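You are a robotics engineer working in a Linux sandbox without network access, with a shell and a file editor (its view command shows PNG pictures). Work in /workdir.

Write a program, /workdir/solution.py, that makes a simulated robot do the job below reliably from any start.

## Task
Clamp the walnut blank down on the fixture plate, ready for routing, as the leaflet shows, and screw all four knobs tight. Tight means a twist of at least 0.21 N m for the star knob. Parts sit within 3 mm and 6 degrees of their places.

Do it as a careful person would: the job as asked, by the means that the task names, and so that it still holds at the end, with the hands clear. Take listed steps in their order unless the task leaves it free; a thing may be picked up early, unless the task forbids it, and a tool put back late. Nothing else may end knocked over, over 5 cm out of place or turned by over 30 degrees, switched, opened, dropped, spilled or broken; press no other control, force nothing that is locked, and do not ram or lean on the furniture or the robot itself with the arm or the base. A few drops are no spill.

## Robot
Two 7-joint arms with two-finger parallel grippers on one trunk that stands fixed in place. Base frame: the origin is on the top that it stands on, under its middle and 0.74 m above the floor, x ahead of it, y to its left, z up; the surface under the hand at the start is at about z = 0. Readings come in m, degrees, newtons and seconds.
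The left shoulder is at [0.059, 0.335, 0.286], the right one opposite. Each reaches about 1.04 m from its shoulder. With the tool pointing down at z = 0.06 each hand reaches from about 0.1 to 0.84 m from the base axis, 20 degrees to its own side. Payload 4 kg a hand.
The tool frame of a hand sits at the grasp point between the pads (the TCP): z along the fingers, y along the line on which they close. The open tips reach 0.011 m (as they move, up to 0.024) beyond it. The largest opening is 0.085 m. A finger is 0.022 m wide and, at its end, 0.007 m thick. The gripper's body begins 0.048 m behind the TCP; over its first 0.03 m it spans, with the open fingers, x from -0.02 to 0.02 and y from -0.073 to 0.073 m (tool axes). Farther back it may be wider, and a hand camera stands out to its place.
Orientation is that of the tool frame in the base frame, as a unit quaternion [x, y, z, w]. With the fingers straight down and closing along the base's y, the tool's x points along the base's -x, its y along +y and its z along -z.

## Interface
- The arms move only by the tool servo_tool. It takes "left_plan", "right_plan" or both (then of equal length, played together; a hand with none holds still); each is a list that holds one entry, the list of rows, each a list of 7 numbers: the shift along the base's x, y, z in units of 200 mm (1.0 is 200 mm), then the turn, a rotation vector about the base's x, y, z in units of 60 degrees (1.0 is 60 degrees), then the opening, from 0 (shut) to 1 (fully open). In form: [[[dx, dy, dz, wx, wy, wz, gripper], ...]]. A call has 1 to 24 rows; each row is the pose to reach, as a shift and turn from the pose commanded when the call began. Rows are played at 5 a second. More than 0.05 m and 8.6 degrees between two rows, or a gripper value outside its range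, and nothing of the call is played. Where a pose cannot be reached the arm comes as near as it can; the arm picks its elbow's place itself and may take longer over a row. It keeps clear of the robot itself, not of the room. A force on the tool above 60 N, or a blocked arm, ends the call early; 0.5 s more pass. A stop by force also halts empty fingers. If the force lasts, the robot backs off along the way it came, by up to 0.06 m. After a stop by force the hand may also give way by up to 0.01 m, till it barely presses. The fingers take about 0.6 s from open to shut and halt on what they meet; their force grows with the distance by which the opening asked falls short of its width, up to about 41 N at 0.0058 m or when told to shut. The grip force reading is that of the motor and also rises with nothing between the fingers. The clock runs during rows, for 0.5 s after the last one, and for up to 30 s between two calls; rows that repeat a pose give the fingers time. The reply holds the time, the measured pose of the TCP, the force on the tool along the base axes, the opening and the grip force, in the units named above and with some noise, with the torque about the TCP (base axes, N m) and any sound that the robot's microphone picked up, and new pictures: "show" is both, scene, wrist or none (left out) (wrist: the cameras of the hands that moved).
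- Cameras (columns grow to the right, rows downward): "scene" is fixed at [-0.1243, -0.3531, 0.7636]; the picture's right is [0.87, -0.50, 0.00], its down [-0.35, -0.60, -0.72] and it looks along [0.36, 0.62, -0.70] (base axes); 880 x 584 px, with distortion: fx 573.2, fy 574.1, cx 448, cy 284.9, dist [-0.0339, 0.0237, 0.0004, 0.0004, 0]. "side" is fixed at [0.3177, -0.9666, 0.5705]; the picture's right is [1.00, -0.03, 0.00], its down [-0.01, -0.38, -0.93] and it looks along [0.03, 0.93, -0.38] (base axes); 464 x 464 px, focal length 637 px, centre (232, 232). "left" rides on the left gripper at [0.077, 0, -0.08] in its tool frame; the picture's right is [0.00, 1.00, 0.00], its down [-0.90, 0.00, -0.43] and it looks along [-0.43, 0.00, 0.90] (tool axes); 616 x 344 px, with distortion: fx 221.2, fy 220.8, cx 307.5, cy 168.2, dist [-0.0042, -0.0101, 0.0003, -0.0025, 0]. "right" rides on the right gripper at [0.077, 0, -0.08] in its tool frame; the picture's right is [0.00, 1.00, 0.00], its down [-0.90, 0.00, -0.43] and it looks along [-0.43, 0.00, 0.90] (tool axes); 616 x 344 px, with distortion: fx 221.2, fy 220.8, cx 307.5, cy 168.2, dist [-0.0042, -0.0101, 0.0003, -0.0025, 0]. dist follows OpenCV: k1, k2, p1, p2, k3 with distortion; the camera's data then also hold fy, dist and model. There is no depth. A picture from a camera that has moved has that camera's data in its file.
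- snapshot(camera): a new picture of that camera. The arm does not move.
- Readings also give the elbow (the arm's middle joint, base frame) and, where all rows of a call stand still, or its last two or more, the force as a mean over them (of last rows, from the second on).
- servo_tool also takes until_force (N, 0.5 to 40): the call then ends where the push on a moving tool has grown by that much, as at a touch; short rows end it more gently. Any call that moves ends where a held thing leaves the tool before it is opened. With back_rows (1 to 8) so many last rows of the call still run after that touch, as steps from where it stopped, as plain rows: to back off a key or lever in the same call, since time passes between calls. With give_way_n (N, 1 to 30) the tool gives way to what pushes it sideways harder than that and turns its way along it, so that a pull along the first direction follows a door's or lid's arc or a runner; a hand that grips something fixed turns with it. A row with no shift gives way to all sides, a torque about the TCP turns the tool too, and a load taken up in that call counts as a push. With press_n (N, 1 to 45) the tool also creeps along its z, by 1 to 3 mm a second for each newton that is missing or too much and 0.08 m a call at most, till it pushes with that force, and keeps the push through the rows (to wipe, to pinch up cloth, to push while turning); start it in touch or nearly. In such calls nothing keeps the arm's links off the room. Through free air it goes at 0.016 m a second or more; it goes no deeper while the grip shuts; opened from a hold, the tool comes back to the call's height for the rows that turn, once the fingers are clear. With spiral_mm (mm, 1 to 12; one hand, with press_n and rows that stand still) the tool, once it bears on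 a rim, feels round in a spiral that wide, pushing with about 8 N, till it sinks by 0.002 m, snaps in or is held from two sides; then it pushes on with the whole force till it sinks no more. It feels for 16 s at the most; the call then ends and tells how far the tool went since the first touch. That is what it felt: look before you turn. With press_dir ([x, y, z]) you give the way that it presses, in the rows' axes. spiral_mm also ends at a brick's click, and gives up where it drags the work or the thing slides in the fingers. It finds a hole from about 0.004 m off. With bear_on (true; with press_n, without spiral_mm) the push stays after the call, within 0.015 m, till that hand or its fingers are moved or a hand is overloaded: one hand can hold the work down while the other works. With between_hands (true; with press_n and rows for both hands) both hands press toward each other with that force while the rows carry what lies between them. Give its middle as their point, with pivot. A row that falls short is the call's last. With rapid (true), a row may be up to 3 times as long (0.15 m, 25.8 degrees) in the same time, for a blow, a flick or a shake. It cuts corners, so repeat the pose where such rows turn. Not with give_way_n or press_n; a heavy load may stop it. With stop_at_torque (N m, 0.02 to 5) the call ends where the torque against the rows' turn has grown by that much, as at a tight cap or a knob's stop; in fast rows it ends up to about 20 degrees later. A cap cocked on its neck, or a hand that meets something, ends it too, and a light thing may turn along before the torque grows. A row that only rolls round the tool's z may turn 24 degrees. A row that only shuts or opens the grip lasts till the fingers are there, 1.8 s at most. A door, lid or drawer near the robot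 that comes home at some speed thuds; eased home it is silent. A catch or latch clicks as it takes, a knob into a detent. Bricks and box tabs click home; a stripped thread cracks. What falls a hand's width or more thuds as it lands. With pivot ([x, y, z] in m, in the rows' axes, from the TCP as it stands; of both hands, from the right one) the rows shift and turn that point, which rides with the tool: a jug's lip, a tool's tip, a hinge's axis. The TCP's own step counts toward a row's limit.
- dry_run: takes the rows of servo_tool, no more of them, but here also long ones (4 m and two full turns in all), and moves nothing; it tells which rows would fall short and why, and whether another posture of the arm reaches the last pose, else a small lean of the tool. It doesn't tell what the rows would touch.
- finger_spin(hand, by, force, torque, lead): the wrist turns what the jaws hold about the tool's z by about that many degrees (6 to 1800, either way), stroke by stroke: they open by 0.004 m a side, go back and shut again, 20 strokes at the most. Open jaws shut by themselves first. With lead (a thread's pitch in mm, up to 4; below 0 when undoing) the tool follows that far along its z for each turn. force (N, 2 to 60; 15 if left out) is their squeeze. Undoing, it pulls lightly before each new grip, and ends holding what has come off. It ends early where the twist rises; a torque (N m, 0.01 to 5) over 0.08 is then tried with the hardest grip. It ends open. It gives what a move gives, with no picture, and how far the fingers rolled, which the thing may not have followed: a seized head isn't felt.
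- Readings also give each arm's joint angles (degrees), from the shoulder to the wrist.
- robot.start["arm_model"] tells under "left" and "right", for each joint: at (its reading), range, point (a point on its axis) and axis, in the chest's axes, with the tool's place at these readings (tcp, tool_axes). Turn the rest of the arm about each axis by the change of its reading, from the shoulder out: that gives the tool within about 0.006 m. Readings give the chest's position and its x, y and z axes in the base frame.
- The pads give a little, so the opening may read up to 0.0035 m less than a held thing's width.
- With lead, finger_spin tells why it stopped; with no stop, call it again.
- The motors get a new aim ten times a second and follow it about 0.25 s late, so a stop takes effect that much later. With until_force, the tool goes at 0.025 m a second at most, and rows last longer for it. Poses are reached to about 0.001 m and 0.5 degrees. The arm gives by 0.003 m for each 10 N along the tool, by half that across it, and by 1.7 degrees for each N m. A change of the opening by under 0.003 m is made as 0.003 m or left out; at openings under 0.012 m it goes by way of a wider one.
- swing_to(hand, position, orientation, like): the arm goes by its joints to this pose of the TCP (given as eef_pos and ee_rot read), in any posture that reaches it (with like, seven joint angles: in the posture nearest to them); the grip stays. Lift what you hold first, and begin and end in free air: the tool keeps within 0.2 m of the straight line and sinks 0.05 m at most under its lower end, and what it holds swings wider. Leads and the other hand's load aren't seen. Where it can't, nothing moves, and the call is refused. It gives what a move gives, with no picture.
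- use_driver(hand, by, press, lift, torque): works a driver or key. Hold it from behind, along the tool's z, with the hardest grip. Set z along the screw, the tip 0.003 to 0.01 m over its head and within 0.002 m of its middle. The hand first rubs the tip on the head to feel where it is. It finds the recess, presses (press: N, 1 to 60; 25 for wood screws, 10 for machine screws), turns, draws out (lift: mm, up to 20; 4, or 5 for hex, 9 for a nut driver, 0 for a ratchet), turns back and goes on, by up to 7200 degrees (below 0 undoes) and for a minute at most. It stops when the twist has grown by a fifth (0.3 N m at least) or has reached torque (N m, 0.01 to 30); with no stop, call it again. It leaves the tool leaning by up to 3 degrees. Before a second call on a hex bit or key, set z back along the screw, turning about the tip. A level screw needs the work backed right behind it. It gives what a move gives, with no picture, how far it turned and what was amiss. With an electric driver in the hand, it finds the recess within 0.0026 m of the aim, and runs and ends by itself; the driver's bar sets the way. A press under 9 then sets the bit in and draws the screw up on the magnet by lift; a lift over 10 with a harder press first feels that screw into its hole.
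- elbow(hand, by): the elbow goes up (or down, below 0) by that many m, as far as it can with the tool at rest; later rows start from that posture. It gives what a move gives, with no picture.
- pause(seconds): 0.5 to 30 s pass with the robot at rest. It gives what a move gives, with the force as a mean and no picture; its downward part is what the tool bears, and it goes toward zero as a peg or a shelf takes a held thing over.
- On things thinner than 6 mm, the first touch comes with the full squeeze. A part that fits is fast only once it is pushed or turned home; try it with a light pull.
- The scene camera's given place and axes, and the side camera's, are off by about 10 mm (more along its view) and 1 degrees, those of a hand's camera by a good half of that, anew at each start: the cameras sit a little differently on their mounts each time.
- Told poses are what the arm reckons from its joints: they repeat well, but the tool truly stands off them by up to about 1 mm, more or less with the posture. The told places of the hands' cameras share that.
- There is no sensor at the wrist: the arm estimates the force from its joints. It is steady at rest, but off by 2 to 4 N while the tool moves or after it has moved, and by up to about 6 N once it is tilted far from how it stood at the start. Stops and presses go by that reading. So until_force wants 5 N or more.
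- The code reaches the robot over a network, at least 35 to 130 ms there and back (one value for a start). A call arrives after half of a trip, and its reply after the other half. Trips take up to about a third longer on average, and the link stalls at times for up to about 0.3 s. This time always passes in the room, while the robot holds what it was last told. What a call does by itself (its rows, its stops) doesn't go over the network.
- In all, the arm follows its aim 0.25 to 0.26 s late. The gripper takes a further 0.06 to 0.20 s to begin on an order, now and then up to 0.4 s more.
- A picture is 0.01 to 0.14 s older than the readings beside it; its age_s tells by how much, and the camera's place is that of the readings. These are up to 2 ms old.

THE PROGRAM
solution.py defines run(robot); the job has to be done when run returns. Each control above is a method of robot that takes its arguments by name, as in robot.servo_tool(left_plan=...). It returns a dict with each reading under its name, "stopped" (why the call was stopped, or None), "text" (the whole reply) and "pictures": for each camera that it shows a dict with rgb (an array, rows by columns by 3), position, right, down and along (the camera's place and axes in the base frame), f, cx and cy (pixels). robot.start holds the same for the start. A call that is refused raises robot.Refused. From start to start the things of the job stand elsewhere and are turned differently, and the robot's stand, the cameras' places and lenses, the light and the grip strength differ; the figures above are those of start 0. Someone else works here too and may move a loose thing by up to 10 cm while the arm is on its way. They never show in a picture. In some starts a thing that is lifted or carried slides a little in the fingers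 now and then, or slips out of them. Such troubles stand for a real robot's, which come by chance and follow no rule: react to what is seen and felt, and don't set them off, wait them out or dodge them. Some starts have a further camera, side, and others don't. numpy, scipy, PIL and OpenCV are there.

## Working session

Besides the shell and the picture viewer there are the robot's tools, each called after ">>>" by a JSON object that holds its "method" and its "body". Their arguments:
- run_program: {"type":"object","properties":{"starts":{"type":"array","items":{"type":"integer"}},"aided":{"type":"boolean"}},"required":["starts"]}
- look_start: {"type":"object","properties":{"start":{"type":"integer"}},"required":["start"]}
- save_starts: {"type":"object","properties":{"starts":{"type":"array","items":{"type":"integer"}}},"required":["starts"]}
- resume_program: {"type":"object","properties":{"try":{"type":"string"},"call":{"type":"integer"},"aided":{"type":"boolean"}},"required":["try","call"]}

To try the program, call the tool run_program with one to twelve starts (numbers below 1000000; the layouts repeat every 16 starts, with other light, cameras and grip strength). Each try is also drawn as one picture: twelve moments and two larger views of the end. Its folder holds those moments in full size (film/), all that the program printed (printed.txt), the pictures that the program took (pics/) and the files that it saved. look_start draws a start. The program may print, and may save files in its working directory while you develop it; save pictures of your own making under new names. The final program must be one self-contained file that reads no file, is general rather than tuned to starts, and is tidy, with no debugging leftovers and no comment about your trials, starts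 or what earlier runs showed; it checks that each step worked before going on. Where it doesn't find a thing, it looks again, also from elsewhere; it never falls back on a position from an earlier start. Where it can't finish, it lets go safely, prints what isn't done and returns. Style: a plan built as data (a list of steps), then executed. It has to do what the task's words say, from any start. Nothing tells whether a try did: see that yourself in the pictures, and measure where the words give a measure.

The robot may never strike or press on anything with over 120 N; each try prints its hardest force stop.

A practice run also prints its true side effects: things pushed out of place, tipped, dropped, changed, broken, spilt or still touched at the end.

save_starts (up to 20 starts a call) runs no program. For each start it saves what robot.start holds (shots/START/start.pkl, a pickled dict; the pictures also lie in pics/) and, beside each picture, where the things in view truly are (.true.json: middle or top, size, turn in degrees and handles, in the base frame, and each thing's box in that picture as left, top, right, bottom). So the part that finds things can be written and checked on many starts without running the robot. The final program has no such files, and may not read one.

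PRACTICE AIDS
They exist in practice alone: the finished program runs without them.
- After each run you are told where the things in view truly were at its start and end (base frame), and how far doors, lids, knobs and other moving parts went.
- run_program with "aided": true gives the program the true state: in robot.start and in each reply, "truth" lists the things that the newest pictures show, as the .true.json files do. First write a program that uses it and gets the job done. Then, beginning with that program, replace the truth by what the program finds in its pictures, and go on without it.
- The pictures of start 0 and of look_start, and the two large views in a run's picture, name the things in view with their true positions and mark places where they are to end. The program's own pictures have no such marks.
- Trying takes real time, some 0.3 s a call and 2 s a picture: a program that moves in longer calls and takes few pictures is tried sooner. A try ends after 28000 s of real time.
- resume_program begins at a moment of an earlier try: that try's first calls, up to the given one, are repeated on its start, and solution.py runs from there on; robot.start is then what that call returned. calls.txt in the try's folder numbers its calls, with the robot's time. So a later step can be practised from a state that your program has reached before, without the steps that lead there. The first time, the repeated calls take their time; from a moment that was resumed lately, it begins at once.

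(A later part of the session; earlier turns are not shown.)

```bash
cd /workdir && cat src/c_vision.py src/d_find.py
```

```text
# ---------------------------------------------------------------- pictures

class View:
    """One picture of a hand camera. mounts maps each hand to its camera's correction."""

    def __init__(self, picture, hand, tool, gap, mounts, arms=()):
        self.hand, self.tool, self.gap, self.mounts = hand, tool, gap, mounts
        self.rgb = np.ascontiguousarray(picture["rgb"][..., :3])
        self.image = cv2.GaussianBlur(self.rgb.astype(np.float32), (0, 0), 0.7)
        axes = np.array([picture["right"], picture["down"], picture["along"]]).T
        self.told = pose(picture["position"], Rotation.from_matrix(axes).as_matrix())
        self.focal = np.array([picture["f"], picture.get("fy", picture["f"])])
        self.centre = np.array([picture["cx"], picture["cy"]])
        self.lens = np.array(picture.get("dist", np.zeros(5)), float)
        self.size = np.array(self.rgb.shape[1::-1])
        self.fingers = [solid.at(tool) for solid in finger_solids(gap) + [PALM]]
        self.robot = self.fingers + TRUNK + list(arms)

    @property
    def camera(self):
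        return nudged(self.told, self.mounts[self.hand])

    def project(self, points):
        """Pixel positions of the points, and whether each lies within the picture."""
        local = carry(inverse(self.camera), points)
        depth = np.maximum(local[..., 2], 1e-3)
        x, y = np.clip(local[..., 0] / depth, -1.8, 1.8), np.clip(local[..., 1] / depth, -1.1, 1.1)
        k1, k2, p1, p2, k3 = self.lens
        r2 = x * x + y * y
        radial = 1 + r2 * (k1 + r2 * (k2 + r2 * k3))
        pixels = np.stack([x * radial + 2 * p1 * x * y + p2 * (r2 + 2 * x * x),
                           y * radial + p1 * (r2 + 2 * y * y) + 2 * p2 * x * y], -1) * self.focal + self.centre
        return pixels, (local[..., 2] > 0.02) & np.all((pixels > 3) & (pixels < self.size - 4), -1)

    def on_level(self, pixels, height):
        """The points at that height which the pixels show."""
        matrix = np.array([[self.focal[0], 0, self.centre[0]], [0, self.focal[1], self.centre[1]], [0, 0, 1]])
        flat = cv2.undistortPoints(np.asarray(pixels, float).reshape(-1, 1, 2), matrix, self.lens)[:, 0]
        camera = self.camera
        rays = np.c_[flat, np.ones(len(flat))] @ camera[:3, :3].T
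        return camera[:3, 3] + rays * ((height - camera[2, 3]) / np.minimum(rays[:, 2], -0.05))[:, None]

    def sees(self, points, blockers=()):
        """Which points lie in the picture and are hidden neither by the robot nor by the blockers."""
        seen, eye = self.project(points)[1], self.camera[:3, 3]
        for solid in self.robot:
            seen &= ~solid.hides(eye, points, 0.8 * MM)
        for solid in blockers:
            seen &= ~solid.hides(eye, points, 0.0)
        return seen

    def covered(self, solids, grow=0):
        """A mask of the pixels that the solids cover."""
        mask, camera = np.zeros(self.rgb.shape[:2], np.uint8), inverse(self.camera)
        for solid in solids:
            corners = solid.corners[carry(camera, solid.corners)[:, 2] > 0.005]
            if len(corners) >= 3:
                pairs = corners[np.linspace(0, len(corners) - 1, min(len(corners), 16)).astype(int)]
                points = np.vstack([corners, ((pairs[:, None] + pairs) / 2).reshape(-1, 3)])
                cv2.fillConvexPoly(mask, cv2.convexHull(self.project(points)[0].round().astype(np.int32)), 1)
        return cv2.dilate(mask, np.ones((2 * grow + 1,) * 2, np.uint8)) > 0


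def sample(image, pixels, how=cv2.INTER_LINEAR):
    """The image's values at a 2-D grid of pixel positions."""
    pixels = pixels.astype(np.float32)
    return cv2.remap(image, pixels[..., 0], pixels[..., 1], how, borderMode=cv2.BORDER_REPLICATE)


def edge_normals(view, points, tangents):
    """Pixel positions of edge points, and unit normals to the left of the edge seen from outside."""
    pixels = view.project(points)[0]
    along = (view.project(points + 1e-4 * tangents)[0] - pixels) / 1e-4
    return pixels, unit(np.c_[along[:, 1], -along[:, 0]]), np.linalg.norm(along, axis=1)


def find_edges(view, pixels, normals, hollow, reach):
    """The offset along each normal of the best edge within reach pixels, and that edge's contrast."""
    steps = np.arange(-reach - 1.5, reach + 1.51, 0.5)
    line = pixels[:, None] + steps[:, None] * normals[:, None]
    sideways = np.c_[-normals[:, 1], normals[:, 0]][:, None]
    profile = sum(sample(view.image, line + k * sideways, cv2.INTER_CUBIC) for k in (-0.8, 0, 0.8)) / 3
    slope = profile[:, 2:] - profile[:, :-2]
    strength = np.where(hollow[:, None], -slope.sum(2) / np.sqrt(3), np.linalg.norm(slope, axis=2))
    before, here, after = strength[:, :-2], strength[:, 1:-1], strength[:, 2:]
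    peaks = np.where((here >= before) & (here >= after), np.maximum(here, 0), 0)
    best = np.argmax(np.sqrt(peaks) * np.exp(-0.5 * (steps[2:-2] / reach) ** 2), 1)[:, None]
    before, here, after, peak = (np.take_along_axis(a, best, 1)[:, 0] for a in (before, here, after, peaks))
    return steps[2:-2][best[:, 0]] + 0.25 * (before - after) / np.minimum(before - 2 * here + after, -1e-6), peak


@dataclass
class Fit:
    pose: np.ndarray
    support: float      # share of the visible edges that the picture bears out
    visible: float      # share of the edges that are in sight
    information: np.ndarray


def fit(shape, start, views, spread, axes=None, blockers=(), reaches=(5, 3, 2, 1.5, 1.5)):
    """Move the shape until its edges lie on those of the pictures.

    spread holds the expected shifts and turns along the axes of the frame axes.
    """
    axes = pose(carry(start, shape.middle)) if axes is None else axes
    local, prior = inverse(axes) @ start, np.diag(1 / np.square(spread))
    step, normal, support, visible = np.zeros(6), prior, 0.0, 0.0
    for reach in reaches:
        now = nudged(axes, step) @ local
        slopes, misses, weights, lengths, whole = [], [], [], [], 1e-9
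        for view in views:
            camera = view.camera
            chosen, _ = shape.outline(carry(inverse(now), camera[:3, 3]))
            whole += shape.lengths[chosen].sum()
            chosen = chosen[view.sees(carry(now, shape.points[chosen]), blockers)]
            if not len(chosen):
                continue
            points = carry(now, shape.points[chosen])
            pixels, normals, scale = edge_normals(view, points, shape.tangents[chosen] @ now[:3, :3].T)
            offsets, contrast = find_edges(view, pixels, normals, shape.hollow[chosen], reach)
            seen = carry(inverse(camera), points)
            pull = normals * view.focal / seen[:, 2:]
            pull = np.c_[pull, -np.sum(pull * seen[:, :2], 1) / seen[:, 2]] @ camera[:3, :3].T @ axes[:3, :3]
            slopes.append(np.c_[pull, np.cross(carry(inverse(axes), points) - step[:3], pull)])
            misses.append(offsets)
            lengths.append(np.c_[shape.lengths[chosen], shape.lengths[chosen] * scale])
            weights.append(np.clip((contrast - 2.5) / 8, 0, 1))
        if not slopes:
            return Fit(now, 0.0, 0.0, prior)
        slopes, misses, weights, lengths = map(np.concatenate, (slopes, misses, weights, lengths))
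        share = np.minimum(lengths[:, 1] / 4, 1)
        change = np.zeros(6)
        for _ in range(4):
            trust = weights * share / (1 + ((misses - slopes @ change) / (0.3 * reach)) ** 2) ** 2 / 0.4 ** 2
            normal = slopes.T @ (trust[:, None] * slopes) + prior
            change = np.linalg.solve(normal, slopes.T @ (trust * misses) - prior @ step)
        step = step + change
        agree = np.clip(2 * weights, 0, 1) * np.exp(-0.5 * ((misses - slopes @ change) / 0.7) ** 2)
        support, visible = float(agree @ lengths[:, 1] / lengths[:, 1].sum()), lengths[:, 0].sum() / whole
    return Fit(nudged(axes, step) @ local, support, visible, normal)


def spread(x, y, z, about_x, about_y, about_z):
    """Expected shifts in millimetres and turns in degrees, as fit takes them."""
    return np.r_[np.array([x, y, z]) * MM, np.array([about_x, about_y, about_z]) * DEG]


LYING = spread(10, 10, 0.7, 0.2, 0.2, 20)


@functools.lru_cache(maxsize=32)
def gradient(view):
    """The picture's gradient, at each pixel from the colour that changes most."""
    gx, gy = (cv2.Sobel(view.image, cv2.CV_32F, *d, scale=1 / 8) for d in ((1, 0), (0, 1)))
    best = np.argmax(gx * gx + gy * gy, 2)[..., None]
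    both = np.concatenate([np.take_along_axis(g, best, 2) for g in (gx, gy)], 2)
    return both / np.sqrt(np.sum(both * both, 2, keepdims=True) + 4.0 ** 2)


def search(shape, start, view, within, yaws, colour=None):
    """The best match of the shape near start, shifted level by up to within and turned by one of yaws.

    colour is a map of how well each pixel suits the thing. Returns the score and the pose.
    """
    middle = carry(start, shape.middle)
    eye = view.camera[:3, 3]
    pitch = 1.2 * np.linalg.norm(eye - middle) / view.focal[0]
    span = np.arange(-(within // pitch), within // pitch + 1) * pitch
    shifts = np.array([[x, y, 0] for x in span for y in span])
    best = (-1.0, start)
    for yaw in yaws:
        now = pose(middle, turn(UP * yaw)) @ shifted(start, -middle)
        chosen, contour = shape.outline(carry(inverse(now), eye))
        seen = view.sees(carry(now, shape.points[chosen]))
        if seen.sum() < max(6, 0.3 * len(seen)):
            continue
        chosen, contour = chosen[seen][::1 + seen.sum() // 120], contour[seen][::1 + seen.sum() // 120]
        points = carry(now, shape.points[chosen])
        _, normals, scale = edge_normals(view, points, shape.tangents[chosen] @ now[:3, :3].T)
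        weights = scale * shape.lengths[chosen] * np.where(contour | shape.hollow[chosen], 1, 0.5)
        pixels = view.project(points + shifts[:, None])[0]
        across = np.sum(sample(gradient(view), pixels) * normals, 2)
        score = np.where(shape.hollow[chosen], -across * np.abs(across), across ** 2) @ weights / weights.sum()
        if colour is not None:
            inner = middle + 0.75 * (points - middle)
            score = 0.65 * score + 0.35 * sample(colour, view.project(inner + shifts[:, None])[0]).mean(1)
        k = np.argmax(score)
        if score[k] > best[0]:
            best = (float(score[k]), shifted(now, shifts[k]))
    return best


def sight_plate(view, start, within, yaws):
    """The plate as one view shows it, allowing for a camera that is nearer or farther than told."""
    shape, sight = SHAPES["plate"], start[:3, 3] - view.camera[:3, 3]
    matches = [search(shape, shifted(start, sight * k), view, within, yaws) for k in np.arange(-4, 5) * 0.022]
    fits = [fit(shape, rough, [view], spread(8, 8, 6, 1, 1, 2), rough, (), (4, 3, 2, 1.5, 1.5))
            for _, rough in sorted(matches, key=lambda match: -match[0])[:3]]
    return max(fits, key=lambda seen: seen.support)


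def level(frame):
    return flat_pose(*frame[:2, 3], yaw=np.arctan2(frame[1, 0], frame[0, 0]))


def calibrate(sightings, plate):
    """A hand camera's correction, the plate's pose and the doubt left, from (told camera, plate fit) pairs."""
    terms = []
    for told, seen in sightings:
        lever = np.eye(6)
        lever[:3, 3:] = np.cross(np.eye(3), -carry(inverse(seen.pose), told[:3, 3]))
        noise = lever @ np.diag(spread(0.15, 0.15, 0.15, 0.04, 0.04, 0.04) ** 2) @ lever.T
        weight = np.linalg.inv(np.linalg.cholesky(np.linalg.inv(seen.information) + noise))
        terms.append((told, inverse(told) @ seen.pose, weight))
    prior = np.r_[spread(7, 7, 12, 0.8, 0.8, 0.8), spread(30, 30, 0.3, 0.08, 0.08, 10)]

    def misses(x):
        rows = [weight @ difference(nudged(level(plate), x[6:]), nudged(told, x[:6]) @ seen) for told, seen, weight in terms]
        return np.concatenate(rows + [x / prior])

    result = least_squares(misses, np.zeros(12), x_scale=MM, loss="soft_l1", f_scale=2.0)
    doubt = np.sqrt(np.diag(np.linalg.inv(result.jac.T @ result.jac)))[:3].max()
    return result.x[:6], nudged(level(plate), result.x[6:]), doubt


# ---------------------------------------------------------------- finding things

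class Grid:
    """Level cells over the bench: rows run along x and columns along y."""

    def __init__(self, pitch, low=(-0.14, -0.85), high=(0.86, 1.2)):
        self.pitch, self.low = pitch, np.array(low)
        self.shape = tuple(np.ceil((np.array(high) - low) / pitch).astype(int))

    def points(self, height):
        cells = np.moveaxis(np.indices(self.shape), 0, -1)
        return np.concatenate([self.place(cells), np.full(self.shape + (1,), height)], -1)

    def place(self, cells):
        return self.low + (np.asarray(cells) + 0.5) * self.pitch

    def cells(self, points):
        cells = np.clip((points[..., :2] - self.low) / self.pitch, 0, np.array(self.shape) - 1).astype(int)
        return cells[..., 0], cells[..., 1]


def find_plate(views):
    """The plate's pose, found by the dark pattern of its pockets and holes, or None."""
    grid, found = Grid(3 * MM), []
    pattern = Grid(3 * MM, (-0.105, -0.105), (0.105, 0.105)).points(0)
    for view in views:
        pixels, inside = view.project(grid.points(PLATE_TOP * MM))
        shade = np.log(view.image.sum(2) + 30)
        dents = np.clip(cv2.morphologyEx(sample(shade, pixels), cv2.MORPH_BLACKHAT, np.ones((11, 11))), 0, 0.35) * inside
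        dents += 0.03 * (np.indices(grid.shape).sum(0) % 2)  # a faint chequer keeps blank areas from matching
        matches = []
        for yaw in np.arange(-90, 90, 6) * DEG:
            x, y = np.abs(pattern @ turn(UP * yaw) / MM).transpose(2, 0, 1)[:2]
            dark = (np.abs(x - POCKET_X) < 10.6) & (np.abs(y - STUD_Y) < 20.6) | (np.hypot(x, y - PIN_Y) < 6.2)
            match = cv2.matchTemplate(dents.astype(np.float32), dark.astype(np.float32), cv2.TM_CCOEFF_NORMED)
            cell = np.unravel_index(np.argmax(match), match.shape)
            matches.append((match[cell], flat_pose(*grid.place(np.add(cell, (len(dark) - 1) / 2)), yaw=yaw)))
        match, start = max(matches, key=lambda item: item[0])
        if match > 0.35:
            seen = sight_plate(view, start, 0.006, np.arange(-4, 5, 2) * DEG)
            sight = seen.pose[:3, 3] - view.camera[:3, 3]
            found.append((seen.support * seen.visible, shifted(seen.pose, -sight * seen.pose[2, 3] / sight[2])))
    score, plate = max(found, key=lambda item: item[0], default=(0, None))
    return level(plate) if score > 0.55 else None


@functools.lru_cache(maxsize=32)
def tints(view):
    """Redness, blueness and brightness (logarithms) of each pixel against those of the bench's wood."""
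    red, green, blue = np.log(view.image + 8).transpose(2, 0, 1)
    red, blue = red - green, blue - green
    warmth = red - blue
    wood = (warmth >= min(0.6 * np.percentile(warmth, 85), warmth.max())) & ~view.covered(view.fingers, 3)
    wood &= green > np.median(green[wood]) - 0.5
    small = [cv2.resize(a, None, fx=1 / 8, fy=1 / 8, interpolation=cv2.INTER_AREA)
             for a in (wood * green, wood.astype(np.float32))]
    light, weight = (cv2.GaussianBlur(a, (0, 0), 3) for a in small)
    light = cv2.resize((light + 0.02 * np.median(green[wood])) / (weight + 0.02), tuple(view.size))
    return red - np.median(red[wood]), blue - np.median(blue[wood]), green - light


def ramp(values, low, high):
    return np.clip((values - low) / (high - low), 0, 1).astype(np.float32)


@functools.lru_cache(maxsize=32)
def colour_map(view, kind):
    """How well each pixel's colour suits that kind of thing, from 0 to 1."""
    red, blue, light = tints(view)
    grey = blue - red
    if kind == "strap":
        return ramp(grey, 0.85, 1.25)
    if kind == "knob":
        return ramp(grey, 0.25, 0.42) * ramp(grey, 1.1, 0.9) * ramp(light, 0.1, -0.2) * ramp(red + blue, -0.12, -0.03)
    if kind == "holder":
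        return ramp(red + blue, -0.04, -0.14) * ramp(red, -0.22, -0.32) * ramp(grey, 1.2, 1.0)
    if kind == "blank":
        return ramp(red + blue, 0.04, 0.13) * ramp(grey, 0.3, 0.15) * ramp(light, 0.05, -0.1)
    width = 0.1 * view.focal[0] / view.camera[2, 3]
    small = cv2.resize(view.rgb[..., 2], None, fx=15 / width, fy=15 / width, interpolation=cv2.INTER_AREA)
    around = cv2.resize(cv2.medianBlur(small, 15), tuple(view.size)).astype(np.float32)
    paler = ramp(np.log((view.image[..., 2] + 8) / (around + 8)), 0.08, 0.28)
    return paler * ramp(grey, 0.02, 0.16) * ramp(grey, 0.75, 0.55) if kind == "block" else paler * ramp(grey, 0.3, 0.45)


def mosaic(views, maps, grid, height, blockers=()):
    """The mean of the views' maps over the cells of a level, and how many views see each cell."""
    points, total, count = grid.points(height), 0.0, 0.0
    for view, values in zip(views, maps):
        pixels, inside = view.project(points)
        hidden = view.covered(view.robot + list(blockers), 1).astype(np.float32)
        seen = inside & (sample(hidden, pixels) < 0.5)
        total, count = total + seen * sample(values, pixels), count + seen
    return (total / np.maximum(count, 1)).astype(np.float32), count


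def peaks(values, apart, least, most):
    """Up to most cells of the highest values above least, at least apart cells from each other."""
    values, found = values.copy(), []
    while len(found) < most and values.max() > least:
        found.append(np.unravel_index(np.argmax(values), values.shape))
        cv2.circle(values, (int(found[-1][1]), int(found[-1][0])), round(apart), -1.0, -1)
    return found


@dataclass(eq=False)
class Thing:
    kind: str
    pose: np.ndarray
    score: float = 1.0

    @property
    def shape(self):
        return SHAPES[self.kind]

    @property
    def middle(self):
        return carry(self.pose, self.shape.middle)

    def solids(self):
        return self.shape.at(self.pose)

    def overlaps(self, solids):
        """Whether it reaches well into one of the solids."""
        points = carry(self.pose, self.shape.middle + np.vstack([k * (self.shape.points[::4] - self.shape.middle)
                                                                 for k in (0.2, 0.6)]))
        return any(np.mean(solid.distance(points) < 0) > 0.1 for solid in solids)


def inner_colour(thing, views, blockers=()):
    """How well the pixels inside the thing's outline suit its colour."""
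    shape, values = thing.shape, []
    for view in views:
        points = carry(thing.pose, shape.middle + 0.7 * (shape.points[::3] - shape.middle))
        points = points[view.sees(points, blockers) & (points[:, 2] >= thing.middle[2])]
        if len(points):
            values.extend(sample(colour_map(view, thing.kind), view.project(points)[0][None])[0])
    return float(np.mean(values)) if values else 0.0


def best_views(views, middle, radius, blockers=(), most=4):
    """The views that show the place most fully, nearly and squarely, the best first."""
    ring = middle + circle(0.7 * radius / MM, 0, count=12)
    ranks = [view.sees(ring, blockers).mean() ** 3 * unit(view.camera[:3, 3] - middle)[2]
             / np.linalg.norm(view.camera[:3, 3] - middle) for view in views]
    return [views[k] for k in np.argsort(ranks)[::-1][:most] if ranks[k] > 0.2 * max(ranks)]


# For each kind: the radius of its patch of colour, the reach of the search round it, and the turns to try.
LOOKS = {"strap": (0.014, 0.018, np.arange(0, 360, 10)), "knob": (0.012, 0.009, np.arange(0, 60, 12)),
         "blank": (0.05, 0.03, np.arange(0, 180, 6)), "holder": (0.022, 0.015, np.arange(0, 180, 8)),
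         "block": (0.012, 0.012, np.arange(0, 180, 12))}


def find_things(kind, views, likely, blockers=(), most=8):
    """Things of that kind which stand upright on the bench, the best first. likely weighs places from 0 to 1."""
    shape, grid, (radius, within, yaws) = SHAPES[kind], Grid(3 * MM), LOOKS[kind]
    height = 0.85 * shape.corners[:, 2].max()
    colour, _ = mosaic(views, [colour_map(view, kind) for view in views], grid, height, blockers)
    colour *= likely(grid.points(height)) > 0
    heat = cv2.GaussianBlur(colour, (0, 0), 0.6 * radius / grid.pitch)
    heat -= 0.7 * cv2.GaussianBlur(colour, (0, 0), 2.5 * radius / grid.pitch)
    found = []
    for cell in peaks(heat * likely(grid.points(height)), (shape.radius + 0.006) / grid.pitch, 0.1, most):
        start = flat_pose(*(grid.place(cell) - shape.middle[:2]))
        good = best_views(views, carry(start, shape.middle), shape.radius, blockers)
        if good:
            _, start = search(shape, start, good[0], within, yaws * DEG, colour_map(good[0], kind))
            found.append(judge(kind, start, good, blockers))
            found[-1].score *= float(likely(found[-1].middle))
    return sorted(found, key=lambda thing: -thing.score)


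def judge(kind, start, views, blockers=()):
    """The thing fitted to the views, scored by its edges and its colour. A strap is tried both ways round."""
    shape, middle = SHAPES[kind], carry(start, SHAPES[kind].middle)
    starts = [start] + [pose(middle, turn(UP * np.pi)) @ shifted(start, -middle)] * (kind == "strap")
    seen = max((fit(shape, start, views, LYING, None, blockers, (3, 2, 1.5, 1.5)) for start in starts),
               key=lambda seen: seen.support)
    thing = Thing(kind, seen.pose)
    thing.score = seen.support * min(1.0, 0.3 + inner_colour(thing, views, blockers)) * min(1.0, 0.4 + seen.visible)
    return thing
```

```bash
cd /workdir && cat src/e_room.py src/f_arms.py src/g_grasps.py src/i_bench.py
```

```text
# ---------------------------------------------------------------- the surroundings

def wood_map(view):
    """How much each pixel looks like the bare bench, from 0 to 1. Glare counts as bench."""
    red, blue, light = tints(view)
    yellow = cv2.morphologyEx(blue, cv2.MORPH_BLACKHAT, np.ones((9, 9)))
    wood = ramp(blue - red, 0.42, 0.28) * ramp(np.abs(red + blue), 0.32, 0.22) * ramp(light, -1.3, -0.9)
    glare = ramp(view.image[..., 0], 235, 250) * ramp(view.image[..., 1] - view.image[..., 2], 15, 30)
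    return np.maximum(wood, glare) * ramp(yellow, 0.35, 0.2)


def find_walls(views, plate, blockers=()):
    """The x of the wall behind the bench and the y of the one to its left: there the wood gives way to grey."""
    grid = Grid(5 * MM)
    greys = [np.clip(tints(view)[1] - tints(view)[0], -0.3, 0.6) for view in views]
    grey, seen = mosaic(views, greys, grid, 0.0, blockers)
    offsets = grid.points(0)[..., :2] - plate[:2, 3]
    useful = (seen > 0) & (grid.points(0)[..., 0] > 0) & (offsets[..., 1] > -0.45)
    walls = []
    for axis in (0, 1):
        shade, known, offset = (np.moveaxis(a, axis, 0) for a in (grey, useful, offsets[..., axis]))
        both = known[4:] & known[:-4]
        rise = np.sum(np.clip(shade[4:] - shade[:-4], -0.3, 0.3) * both, 1) / (both.sum(1) + 20)
        rise = np.convolve(rise * (offset[2:-2, 0] > 0.15), np.ones(3) / 3, "same")
        last = np.flatnonzero(known.sum(1) > 20).max(initial=0)
        walls.append(plate[axis, 3] + offset[np.argmax(rise) + 2 if rise.max() > 0.08 else last, 0])
    return np.array(walls)


def find_leaflet(views, plate):
    """The pose of the leaflet that stands by the plate, found by its footprint, or None."""
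    grid = Grid(5 * MM)
    bare, seen = mosaic(views, [wood_map(view) for view in views], grid, 0.0)
    signed = ((1 - 2 * bare) * (seen > 0)).astype(np.float32)
    pattern, matches = Grid(5 * MM, (-0.2675, -0.2675), (0.2675, 0.2675)).points(0), []
    near = np.linalg.norm(grid.points(0) - plate[:3, 3], axis=2) < 0.3
    for yaw in np.arange(-30, 31, 2) * DEG:
        x, y = (pattern @ turn(UP * yaw) / MM).transpose(2, 0, 1)[:2]
        y, foot = np.abs(y), (0 < x) & (x < 25)
        sheet, front = foot & (y < 211), (-25 < x) & (x < 0) & (y < 211)
        rim, beside = sheet & (y > 181), foot & (211 < y) & (y < 241)
        kernel = sheet / sheet.sum() - front / front.sum() + 0.5 * (rim / rim.sum() - beside / beside.sum())
        match = cv2.filter2D(signed, -1, kernel.astype(np.float32) / 3) * near
        cell = np.unravel_index(np.argmax(match), match.shape)
        matches.append((match[cell], flat_pose(*grid.place(cell), yaw=yaw)))
    match, start = max(matches, key=lambda item: item[0])
    if match < 0.35:
        return None
    return fit(SHAPES["leaflet"], start, views, spread(8, 8, 1, 0.2, 0.2, 1.5), start, reaches=(5, 3, 2)).pose


class Clutter:
    """Whatever else stands on the bench: the space that hides the wood in two views and shows it in none."""

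    LEVELS = np.arange(0.008, 0.2, 0.012)

    def __init__(self):
        self.grid = Grid(6 * MM)
        self.votes = np.zeros((len(self.LEVELS),) + self.grid.shape + (2,), np.float32)

    def add(self, view, known, walls):
        pixels = np.moveaxis(np.indices(view.rgb.shape[:2])[::-1], 0, -1)
        ground = view.on_level(pixels, 0.0).reshape(pixels.shape[:2] + (3,))
        on_bench = (ground[..., 0] > -0.03) & np.all(ground[..., :2] < walls - 0.015, 2)
        wood, telling = wood_map(view), ~view.covered(view.robot, 5)
        clear = cv2.erode(((wood > 0.6) & telling).astype(np.uint8), np.ones((3, 3)))
        blocked = (wood < 0.4) & telling & on_bench & ~view.covered(known, 4)
        verdict = np.dstack([clear, cv2.dilate(blocked.astype(np.uint8), np.ones((3, 3)))]).astype(np.float32)
        for votes, height in zip(self.votes, self.LEVELS):
            pixels, inside = view.project(self.grid.points(height))
            votes += sample(verdict, pixels, cv2.INTER_NEAREST) * inside[..., None]

    def heights(self, grid):
        filled = (self.votes[..., 0] == 0) & (self.votes[..., 1] >= 2)
        tops = np.where(filled, self.LEVELS[:, None, None] + 0.01, -1.0).max(0).astype(np.float32)
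        tops = np.maximum(np.minimum(tops, 0.03), cv2.morphologyEx(tops, cv2.MORPH_OPEN, np.ones((3, 3))))
        return tops[self.grid.cells(grid.points(0))]


class Space:
    """Height maps of what a hand must keep clear of, widened by several margins."""

    GRID = Grid(2 * MM)
    MARGINS = (0, 2, 6, 12, 20)                 # millimetres round the known solids
    CLUTTER_MARGINS = (4, 16)
    PENALTIES = (np.inf, 8, 3, 1.5, 0.7, 25, 3)  # for coming within each of these margins
    SILL_HEIGHT, SILL_DEPTH = 0.26, 0.055

    def __init__(self, solids, clutter, walls):
        self.walls = walls
        tops = np.full(self.GRID.shape, -1.0, np.float32)
        for solid in solids:
            (x0, x1), (y0, y1) = self.GRID.cells(np.array([solid.corners.min(0) - 0.002, solid.corners.max(0) + 0.002]))
            cells = np.moveaxis(np.mgrid[x0:x1 + 1, y0:y1 + 1], 0, -1)
            starts = np.concatenate([self.GRID.place(cells), np.zeros(cells.shape[:2] + (1,))], -1)
            enter, leave = solid.crossing(starts, UP, 0.5 * MM)
            tops[x0:x1 + 1, y0:y1 + 1] = np.maximum(tops[x0:x1 + 1, y0:y1 + 1], np.where(enter < leave, leave, -1.0))
        layers = [(tops, margin) for margin in self.MARGINS] + [(clutter, margin) for margin in self.CLUTTER_MARGINS]
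        self.tops = np.dstack([cv2.dilate(top, cv2.getStructuringElement(cv2.MORPH_ELLIPSE, (margin + 1,) * 2))
                               for top, margin in layers])

    def to_walls(self, points):
        back = self.walls[0] - self.SILL_DEPTH * (points[..., 2] > self.SILL_HEIGHT)
        return np.minimum(back - points[..., 0], self.walls[1] - points[..., 1])

    def overlaps(self, tools, points):
        """For each tool pose that carries the points: their depth in each map, least height and distance to a wall."""
        depths, lows, walls = [], [], []
        for some in np.array_split(tools, 1 + len(tools) // 200):
            world = (points @ some[:, :3, :3].transpose(0, 2, 1) + some[:, None, :3, 3]).astype(np.float32)
            depths.append((self.tops[self.GRID.cells(world)] - world[..., 2:]).max(1))
            lows.append(world[..., 2].min(1))
            walls.append(self.to_walls(world).min(1))
        return np.concatenate(depths), np.concatenate(lows), np.concatenate(walls)

    def cost(self, tools, points):
        depths, lows, walls = self.overlaps(np.reshape(tools, (-1, 4, 4)), points)
        cost = np.where(depths > -0.3 * MM, self.PENALTIES, 0).sum(1) + 6 * ramp(walls, 0.025, 0.0)
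        return np.where((lows > 1.2 * MM) & (walls > 0.004), cost, np.inf)


# ---------------------------------------------------------------- the arms

class Arms:
    """Readings, pictures and moves of the two arms."""

    def __init__(self, robot):
        self.robot, self.reading = robot, robot.start
        chest = np.array(robot.start["chest position"])
        self.chains = {hand: Chain(robot.start["arm_model"][hand], chest) for hand in HANDS}
        self.mounts = {hand: np.zeros(6) for hand in HANDS}
        self.opening = dict.fromkeys(HANDS, OPEN)

    def tool(self, hand):
        return pose(self.reading[f"{hand}_eef_pos"], Rotation.from_quat(self.reading[f"{hand}_ee_rot"]).as_matrix())

    def joints(self, hand):
        return np.radians(self.reading[f"{hand}_joint angles"])

    def gap(self, hand):
        return float(np.clip(self.reading[f"{hand}_finger_gap"], 0, OPEN))

    def call(self, control, **arguments):
        try:
            self.reading = getattr(self.robot, control)(**arguments)
        except self.robot.Refused as refusal:
            raise Trouble(f"{control} was refused: {refusal}") from None
        trace(self, control, arguments)  # DEV
        return self.reading["stopped"]

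    def view(self, hand):
        """The hand's picture in the latest reply."""
        solids = []
        for side in HANDS:
            links = self.chains[side].links(self.joints(side))[0]
            solids += [rod(links[k], links[k + 1], ARM_RADIUS) for k in range(3 if side == hand else 4)]
            if side != hand:
                solids += [solid.at(self.tool(side)) for solid in finger_solids(OPEN) + [PALM] + HOUSINGS[:4]]
        picture = self.reading["pictures"].get(hand) or self.robot.snapshot(camera=hand)["pictures"][hand]
        return View(picture, hand, self.tool(hand), self.gap(hand), self.mounts, solids)

    def play(self, hand, tools, look=False, **options):
        """Play one row for each tool pose. Returns why the arm stopped early, or None."""
        tools, base = list(tools), self.tool(hand)
        while tools:
            some, tools = tools[:22], tools[22:]
            rows = [[*(tool[:3, 3] - base[:3, 3]) / 0.2, *turn_vector(tool[:3, :3] @ base[:3, :3].T) / (60 * DEG),
                     self.opening[hand] / OPEN] for tool in some]
            stopped = self.call("servo_tool", **{f"{hand}_plan": [np.array(rows).tolist()]},
                                show="wrist" if look and not tools else "none", **options)
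            if stopped:
                return stopped
            base = some[-1]
        return None

    def move(self, hand, path, stride=0.04, rest=0, **options):
        """Follow the path in rows of at most stride, and stand still for rest rows at its end."""
        tools = spaced([self.tool(hand)] + list(path), stride, 7.8 * DEG)
        return self.play(hand, tools + tools[-1:] * rest, **options)

    def look(self, hand, path=(), stride=0.04):
        """Follow the path through free air and take a picture at its end."""
        if self.move(hand, list(path) or [self.tool(hand)], stride, rest=1, look=True):
            raise Trouble(f"the {hand} arm was stopped: {self.reading['stopped']}")
        return self.view(hand)

    def set_opening(self, hand, opening, look=False):
        self.opening[hand] = min(opening, OPEN)
        self.play(hand, [self.tool(hand)] * 2, look)

    def swing(self, hand, tool):
        """Go to the pose by the joints, into the posture with the elbow upright."""
        joints = self.chains[hand].solve(tool)[0][0]
        if self.call("swing_to", hand=hand, position=tool[:3, 3].tolist(), like=np.degrees(joints).tolist(),
                     orientation=Rotation.from_matrix(tool[:3, :3]).as_quat().tolist()):
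            raise Trouble(f"the {hand} arm was stopped: {self.reading['stopped']}")


def spaced(path, stride, swivel):
    """Poses along the path, after its first, at even steps of at most stride and swivel."""
    steps = [(b[:3, 3] - a[:3, 3], turn_vector(b[:3, :3] @ a[:3, :3].T)) for a, b in zip(path, path[1:])]
    marks = np.cumsum([0] + [max(np.linalg.norm(shift) / stride, np.linalg.norm(spin) / swivel, 1e-9)
                             for shift, spin in steps])
    poses = []
    for mark in np.linspace(0, marks[-1], int(marks[-1]) + 2)[1:]:
        k = min(np.searchsorted(marks, mark), len(steps)) - 1
        share = (mark - marks[k]) / (marks[k + 1] - marks[k])
        poses.append(pose(path[k][:3, 3] + share * steps[k][0], turn(share * steps[k][1]) @ path[k][:3, :3]))
    return poses


# ---------------------------------------------------------------- grasps, rests and places

def surface_points(solid, spacing, grow):
    """Points on the faces of a body of the hand that can meet something, moved outward by grow."""
    hull, points = ConvexHull(solid.corners), []
    for triangle, plane in zip(solid.corners[hull.simplices], hull.equations):
        if plane[2] > -0.5:
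            count = int(np.linalg.norm(triangle - np.roll(triangle, 1, 0), axis=1).max() / spacing) + 1
            weights = [(i, j, count - i - j) for i in range(count + 1) for j in range(count + 1 - i)]
            points.append(np.array(weights) / count @ triangle + grow * plane[:3])
    points = np.vstack(points)
    points = points[np.unique((points / spacing).round(), axis=0, return_index=True)[1]]
    return np.vstack([points, solid.corners + grow * unit(solid.corners - solid.middle)])


@functools.lru_cache(maxsize=None)
def hand_points(*gaps):
    """Points on the hand in the tool's frame, with the fingers at each of the gaps (whole millimetres)."""
    points = [surface_points(solid, 16 * MM, 4 * MM) for solid in [PALM] + HOUSINGS]
    for gap in gaps:
        for k, solid in enumerate(finger_solids(gap * MM)):
            points.append(surface_points(solid, 5.5 * MM, 0) if k % 4 == 0 else surface_points(solid, 11 * MM, 2 * MM))
    return np.vstack(points)


X, Y = np.eye(3)[:2]


def turns(count):
    return [flat_pose(0, 0, 0, 2 * np.pi * k / count) for k in range(count)]


def overturned(frames, height):
    return frames + [frame @ pose((0, 0, height * MM), turn(X * np.pi)) for frame in frames]


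# The turns after which a part looks the same.
SYMMETRIES = {"pin": overturned(turns(16), 50), "blank": overturned(turns(2), BLANK_HEIGHT), "block": turns(2),
              "strap": turns(1), "knob": turns(6)}


def resting(kind, tipped):
    """The part's pose when it rests on a level top with its middle over the origin, tipped by a turn in degrees."""
    rotation = turn(np.array(tipped) * DEG)
    middle = rotation @ SHAPES[kind].middle
    return pose((-middle[0], -middle[1], -(SHAPES[kind].corners @ rotation[2]).min()), rotation)


RESTS = {kind: [resting(kind, tipped) for tipped in [(0, 0, 0)] + others] for kind, others in {
    "pin": [(0, 90, 0)], "blank": [], "block": [(90, 0, 0), (0, 90, 0), (180, 0, 0)],
    "strap": [(180, 0, 0), (90, 0, 0), (-90, 0, 0)], "knob": [(180, 0, 0), (90, 0, 0)]}.items()}


@dataclass(eq=False)
class Grasp:
    tool: np.ndarray    # the tool's pose in the part's frame
    width: float
    cost: float
    square: bool        # the fingers come straight down the middle of the upright part


# For each kind, in millimetres: closing direction, width, two corners of the gripped face, how far the
# tips go past the point that the pads centre on, and such points with their costs.
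PINCHES = {
    "pin": [(Y, 12, (-1, 0, 0), (1, 0, 50), 10, {(0, 0, 40): 0})],
    "blank": [(Y, 56, (-70, 0, 0), (70, 0, 19), 5.5, {(x, 0, 9.5): abs(x) / 10 for x in (0, 20, -20, 45, -45)})],
    "block": [(X, 40, (0, -10, 2), (0, 10, 33), 6, {(0, y, 20): abs(y) / 2 for y in (0, 7, -7)}),
              (Y, 20, (-20, 0, 0), (20, 0, 26), 5, {(x, 0, 17): 1 + abs(x) / 4 for x in (0, 10, -10)})],
    "strap": [(side * Y, 24, (-44, 0, 0), (22, 0, 12), 3.5, {(-2, 0, 6): 0, (10, 0, 6): 2, (-16, 0, 6): 1, (-30, 0, 6): 3})
              for side in (1, -1)]
             + [(side * X, 75, (-6.5, -12, 0), (-6.5, 12, 4), 2.4, {(-6.5, y, 4): 6 + abs(y) / 4 for y in (0, 5, -5, 9, -9)})
                for side in (1, -1)],
    "knob": [(Y, 30, (-9, 0, 13), (9, 0, 25), 8, {(x, 0, 19): abs(x) / 2 for x in (0, 6, -6)})],
}


@functools.lru_cache(maxsize=None)
def grasps_of(kind):
    """Grasps from all round each closing line, costed by how little of the face the pads cover."""
    grasps = []
    for closing, width, low, high, deepest, centres in PINCHES[kind]:
        face = np.array(list(itertools.product(*(np.linspace(a, b, int(2 * (b - a)) + 1) for a, b in zip(low, high)))))
        whole = None
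        for (centre, cost), angle in itertools.product(centres.items(), range(0, 360, 15)):
            along = turn(closing * angle * DEG) @ -UP
            axes = np.c_[np.cross(closing, along), closing, along]
            x, _, z = ((face - centre) @ axes).T
            depths = set()
            for rest in RESTS[kind] + [RESTS[kind][0] @ symmetry for symmetry in SYMMETRIES[kind][-1:]]:
                sideways, askew, down = -rest[2, :3] @ axes
                if down > 0.6 and abs(askew) < 0.1:
                    limit = (carry(rest, np.array(centre) * MM)[2] / MM - 11 * abs(sideways) - 1.6) / down
                    depths |= {round(min(limit, deepest) - less, 1) for less in (0, 3, 6)}
            for depth in sorted(depths, reverse=True):
                covered = np.sum((np.abs(x) <= 11) & (z <= depth) & (z > depth - 30))
                whole = whole or covered
                if covered > 0.2 * whole and z.min() > depth - 62:
                    origin = np.array(centre) * MM + along * (depth * MM - tip_reach(width * MM))
                    shallow = 9 * max(1 - covered / whole, 0) ** 2 + 0.2 * (deepest - depth)
                    grasps.append(Grasp(pose(origin, axes), width * MM, cost + shallow, angle == 0 and cost == 0))
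    return grasps


@dataclass(eq=False)
class Slot:
    kind: str
    pose: np.ndarray    # in the plate's frame
    entry: float        # how far above its seat the part first meets something
    thing: object = None


def slots():
    def at(kind, x, y, z, degrees, entry):
        return Slot(kind, flat_pose(x * MM, y * MM, z * MM, degrees * DEG), entry * MM)

    clamp_level = PLATE_TOP + BLANK_HEIGHT
    knob_level = clamp_level + STRAP_HEIGHT
    return ([at("pin", 0, j * PIN_Y, PLATE_TOP - PIN_DEPTH, 0, PIN_DEPTH) for j in (1, -1)]
            + [at("blank", 0, 0, PLATE_TOP, 90, 50 - PIN_DEPTH)]
            + [at("block", i * POCKET_X, j * STUD_Y, PLATE_TOP - POCKET_DEPTH, 90, POCKET_DEPTH) for i, j in CORNERS]
            + [at("strap", i * STUD_X, j * STUD_Y, clamp_level, 90 + 90 * i, STUD_TOP - clamp_level) for i, j in CORNERS]
            + [at("knob", i * STUD_X, j * STUD_Y, knob_level, 0, STUD_TOP - knob_level) for i, j in CORNERS])


# ---------------------------------------------------------------- what stands where

COUNTS = {"pin": 2, "blank": 1, "block": 4, "strap": 4, "knob": 4}
SURE = 0.5


class Bench:
    """What the pictures have shown of the bench."""

    def __init__(self):
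        self.plate, self.plates, self.cameras = None, {}, {}
        self.leaflet = self.holder = self.walls = None
        self.things, self.slots, self.clutter = [], slots(), Clutter()

    def loose(self, kind=None):
        seated = [slot.thing for slot in self.slots]
        return [thing for thing in self.things if kind in (None, thing.kind) and thing not in seated]

    def missing(self, kind):
        return COUNTS[kind] - sum(thing.kind == kind for thing in self.things)

    def solids(self, without=None):
        things = [Thing("plate", self.plate), self.leaflet, self.holder] + self.things
        return [solid for thing in things if thing not in (None, without) for solid in thing.solids()]

    def space(self, without=None):
        columns = [rod(np.array([x, y, 0]), np.array([x, y, 0.6]), ARM_RADIUS) for x, y in self.feet]
        return Space(self.solids(without) + TRUNK + columns, self.clutter.heights(Space.GRID), self.walls)

    def likely(self, points):
        """How likely a part is to lie at each point: on the bench near the plate, and not in the leaflet."""
        weight = ramp(np.linalg.norm(points - self.plate[:3, 3], axis=-1), 0.85, 0.55)
        weight = weight * np.all(points[..., :2] < self.walls, -1) * (points[..., 0] > -0.08)
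        for solid in self.leaflet.solids() if self.leaflet else ():
            weight = weight * (solid.distance(points) > 0)
        return weight

    def map_room(self, views):
        leaflet = find_leaflet(views, self.plate)
        if leaflet is not None:
            self.leaflet = Thing("leaflet", leaflet)
        self.walls = find_walls(views, self.plate, self.leaflet.solids() if self.leaflet else ())

    def pin_poses(self, holder):
        return [holder @ flat_pose(side * HOLDER_PINS * MM, 0, HOLDER_FLOOR * MM) for side in (1, -1)]

    def find(self, kind, views):
        """Add the parts of that kind which the views show and which are not known yet."""
        if kind == "pin" and self.holder is None:
            found = find_things("holder", views, self.likely, self.solids())
            if found and found[0].score > 0.4:
                self.holder = found[0]
                self.things += [Thing("pin", pin) for pin in self.pin_poses(self.holder.pose)]
        elif kind != "pin":
            for thing in find_things(kind, views, self.likely, self.solids(), 6 + self.missing(kind)):
                note("   seen", kind, thing.middle[:2] * 1000, yaw_of(thing.pose), round(thing.score, 2))  # DEV
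                if self.missing(kind) and thing.score > SURE and not thing.overlaps(self.solids()):
                    self.things.append(thing)

    def refit(self, thing, view):
        """Fit a loose thing to a close view. Returns whether it is still about where it was."""
        blockers = self.solids(thing)
        if thing.kind == "pin" and thing.overlaps([rod(pin[:3, 3], raised(pin, 0.05)[:3, 3], 0.008)
                                                   for pin in self.pin_poses(self.holder.pose)]):
            start = search(self.holder.shape, self.holder.pose, view, 0.005, np.arange(-4, 5, 2) * DEG)[1]
            held = judge("holder", start, [view], self.solids(self.holder))
            start = min(self.pin_poses(held.pose), key=lambda pin: flat_distance(pin, thing.pose))
            seen = fit(thing.shape, start, [view], spread(0.5, 0.5, 0.3, 0.2, 0.2, 0.01), None, blockers, (2, 1.5, 1.5))
            note("   holder", held.score, difference(self.holder.pose, held.pose)[:3] * 1000, "pin", seen.support, difference(start, seen.pose)[:3] * 1000)  # DEV
            self.holder.pose, thing.pose = held.pose, seen.pose
            return held.score > 0.35
        start = search(thing.shape, thing.pose, view, 0.007, np.arange(-9, 10, 3) * DEG, colour_map(view, thing.kind))[1]
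        seen = judge(thing.kind, start, [view], blockers)
        note("   refit", thing.kind, round(seen.score, 2), (seen.middle - thing.middle) * 1000, yaw_of(seen.pose) - yaw_of(thing.pose))  # DEV
        if seen.score > 0.45:
            thing.pose = seen.pose
        return seen.score > 0.45
```

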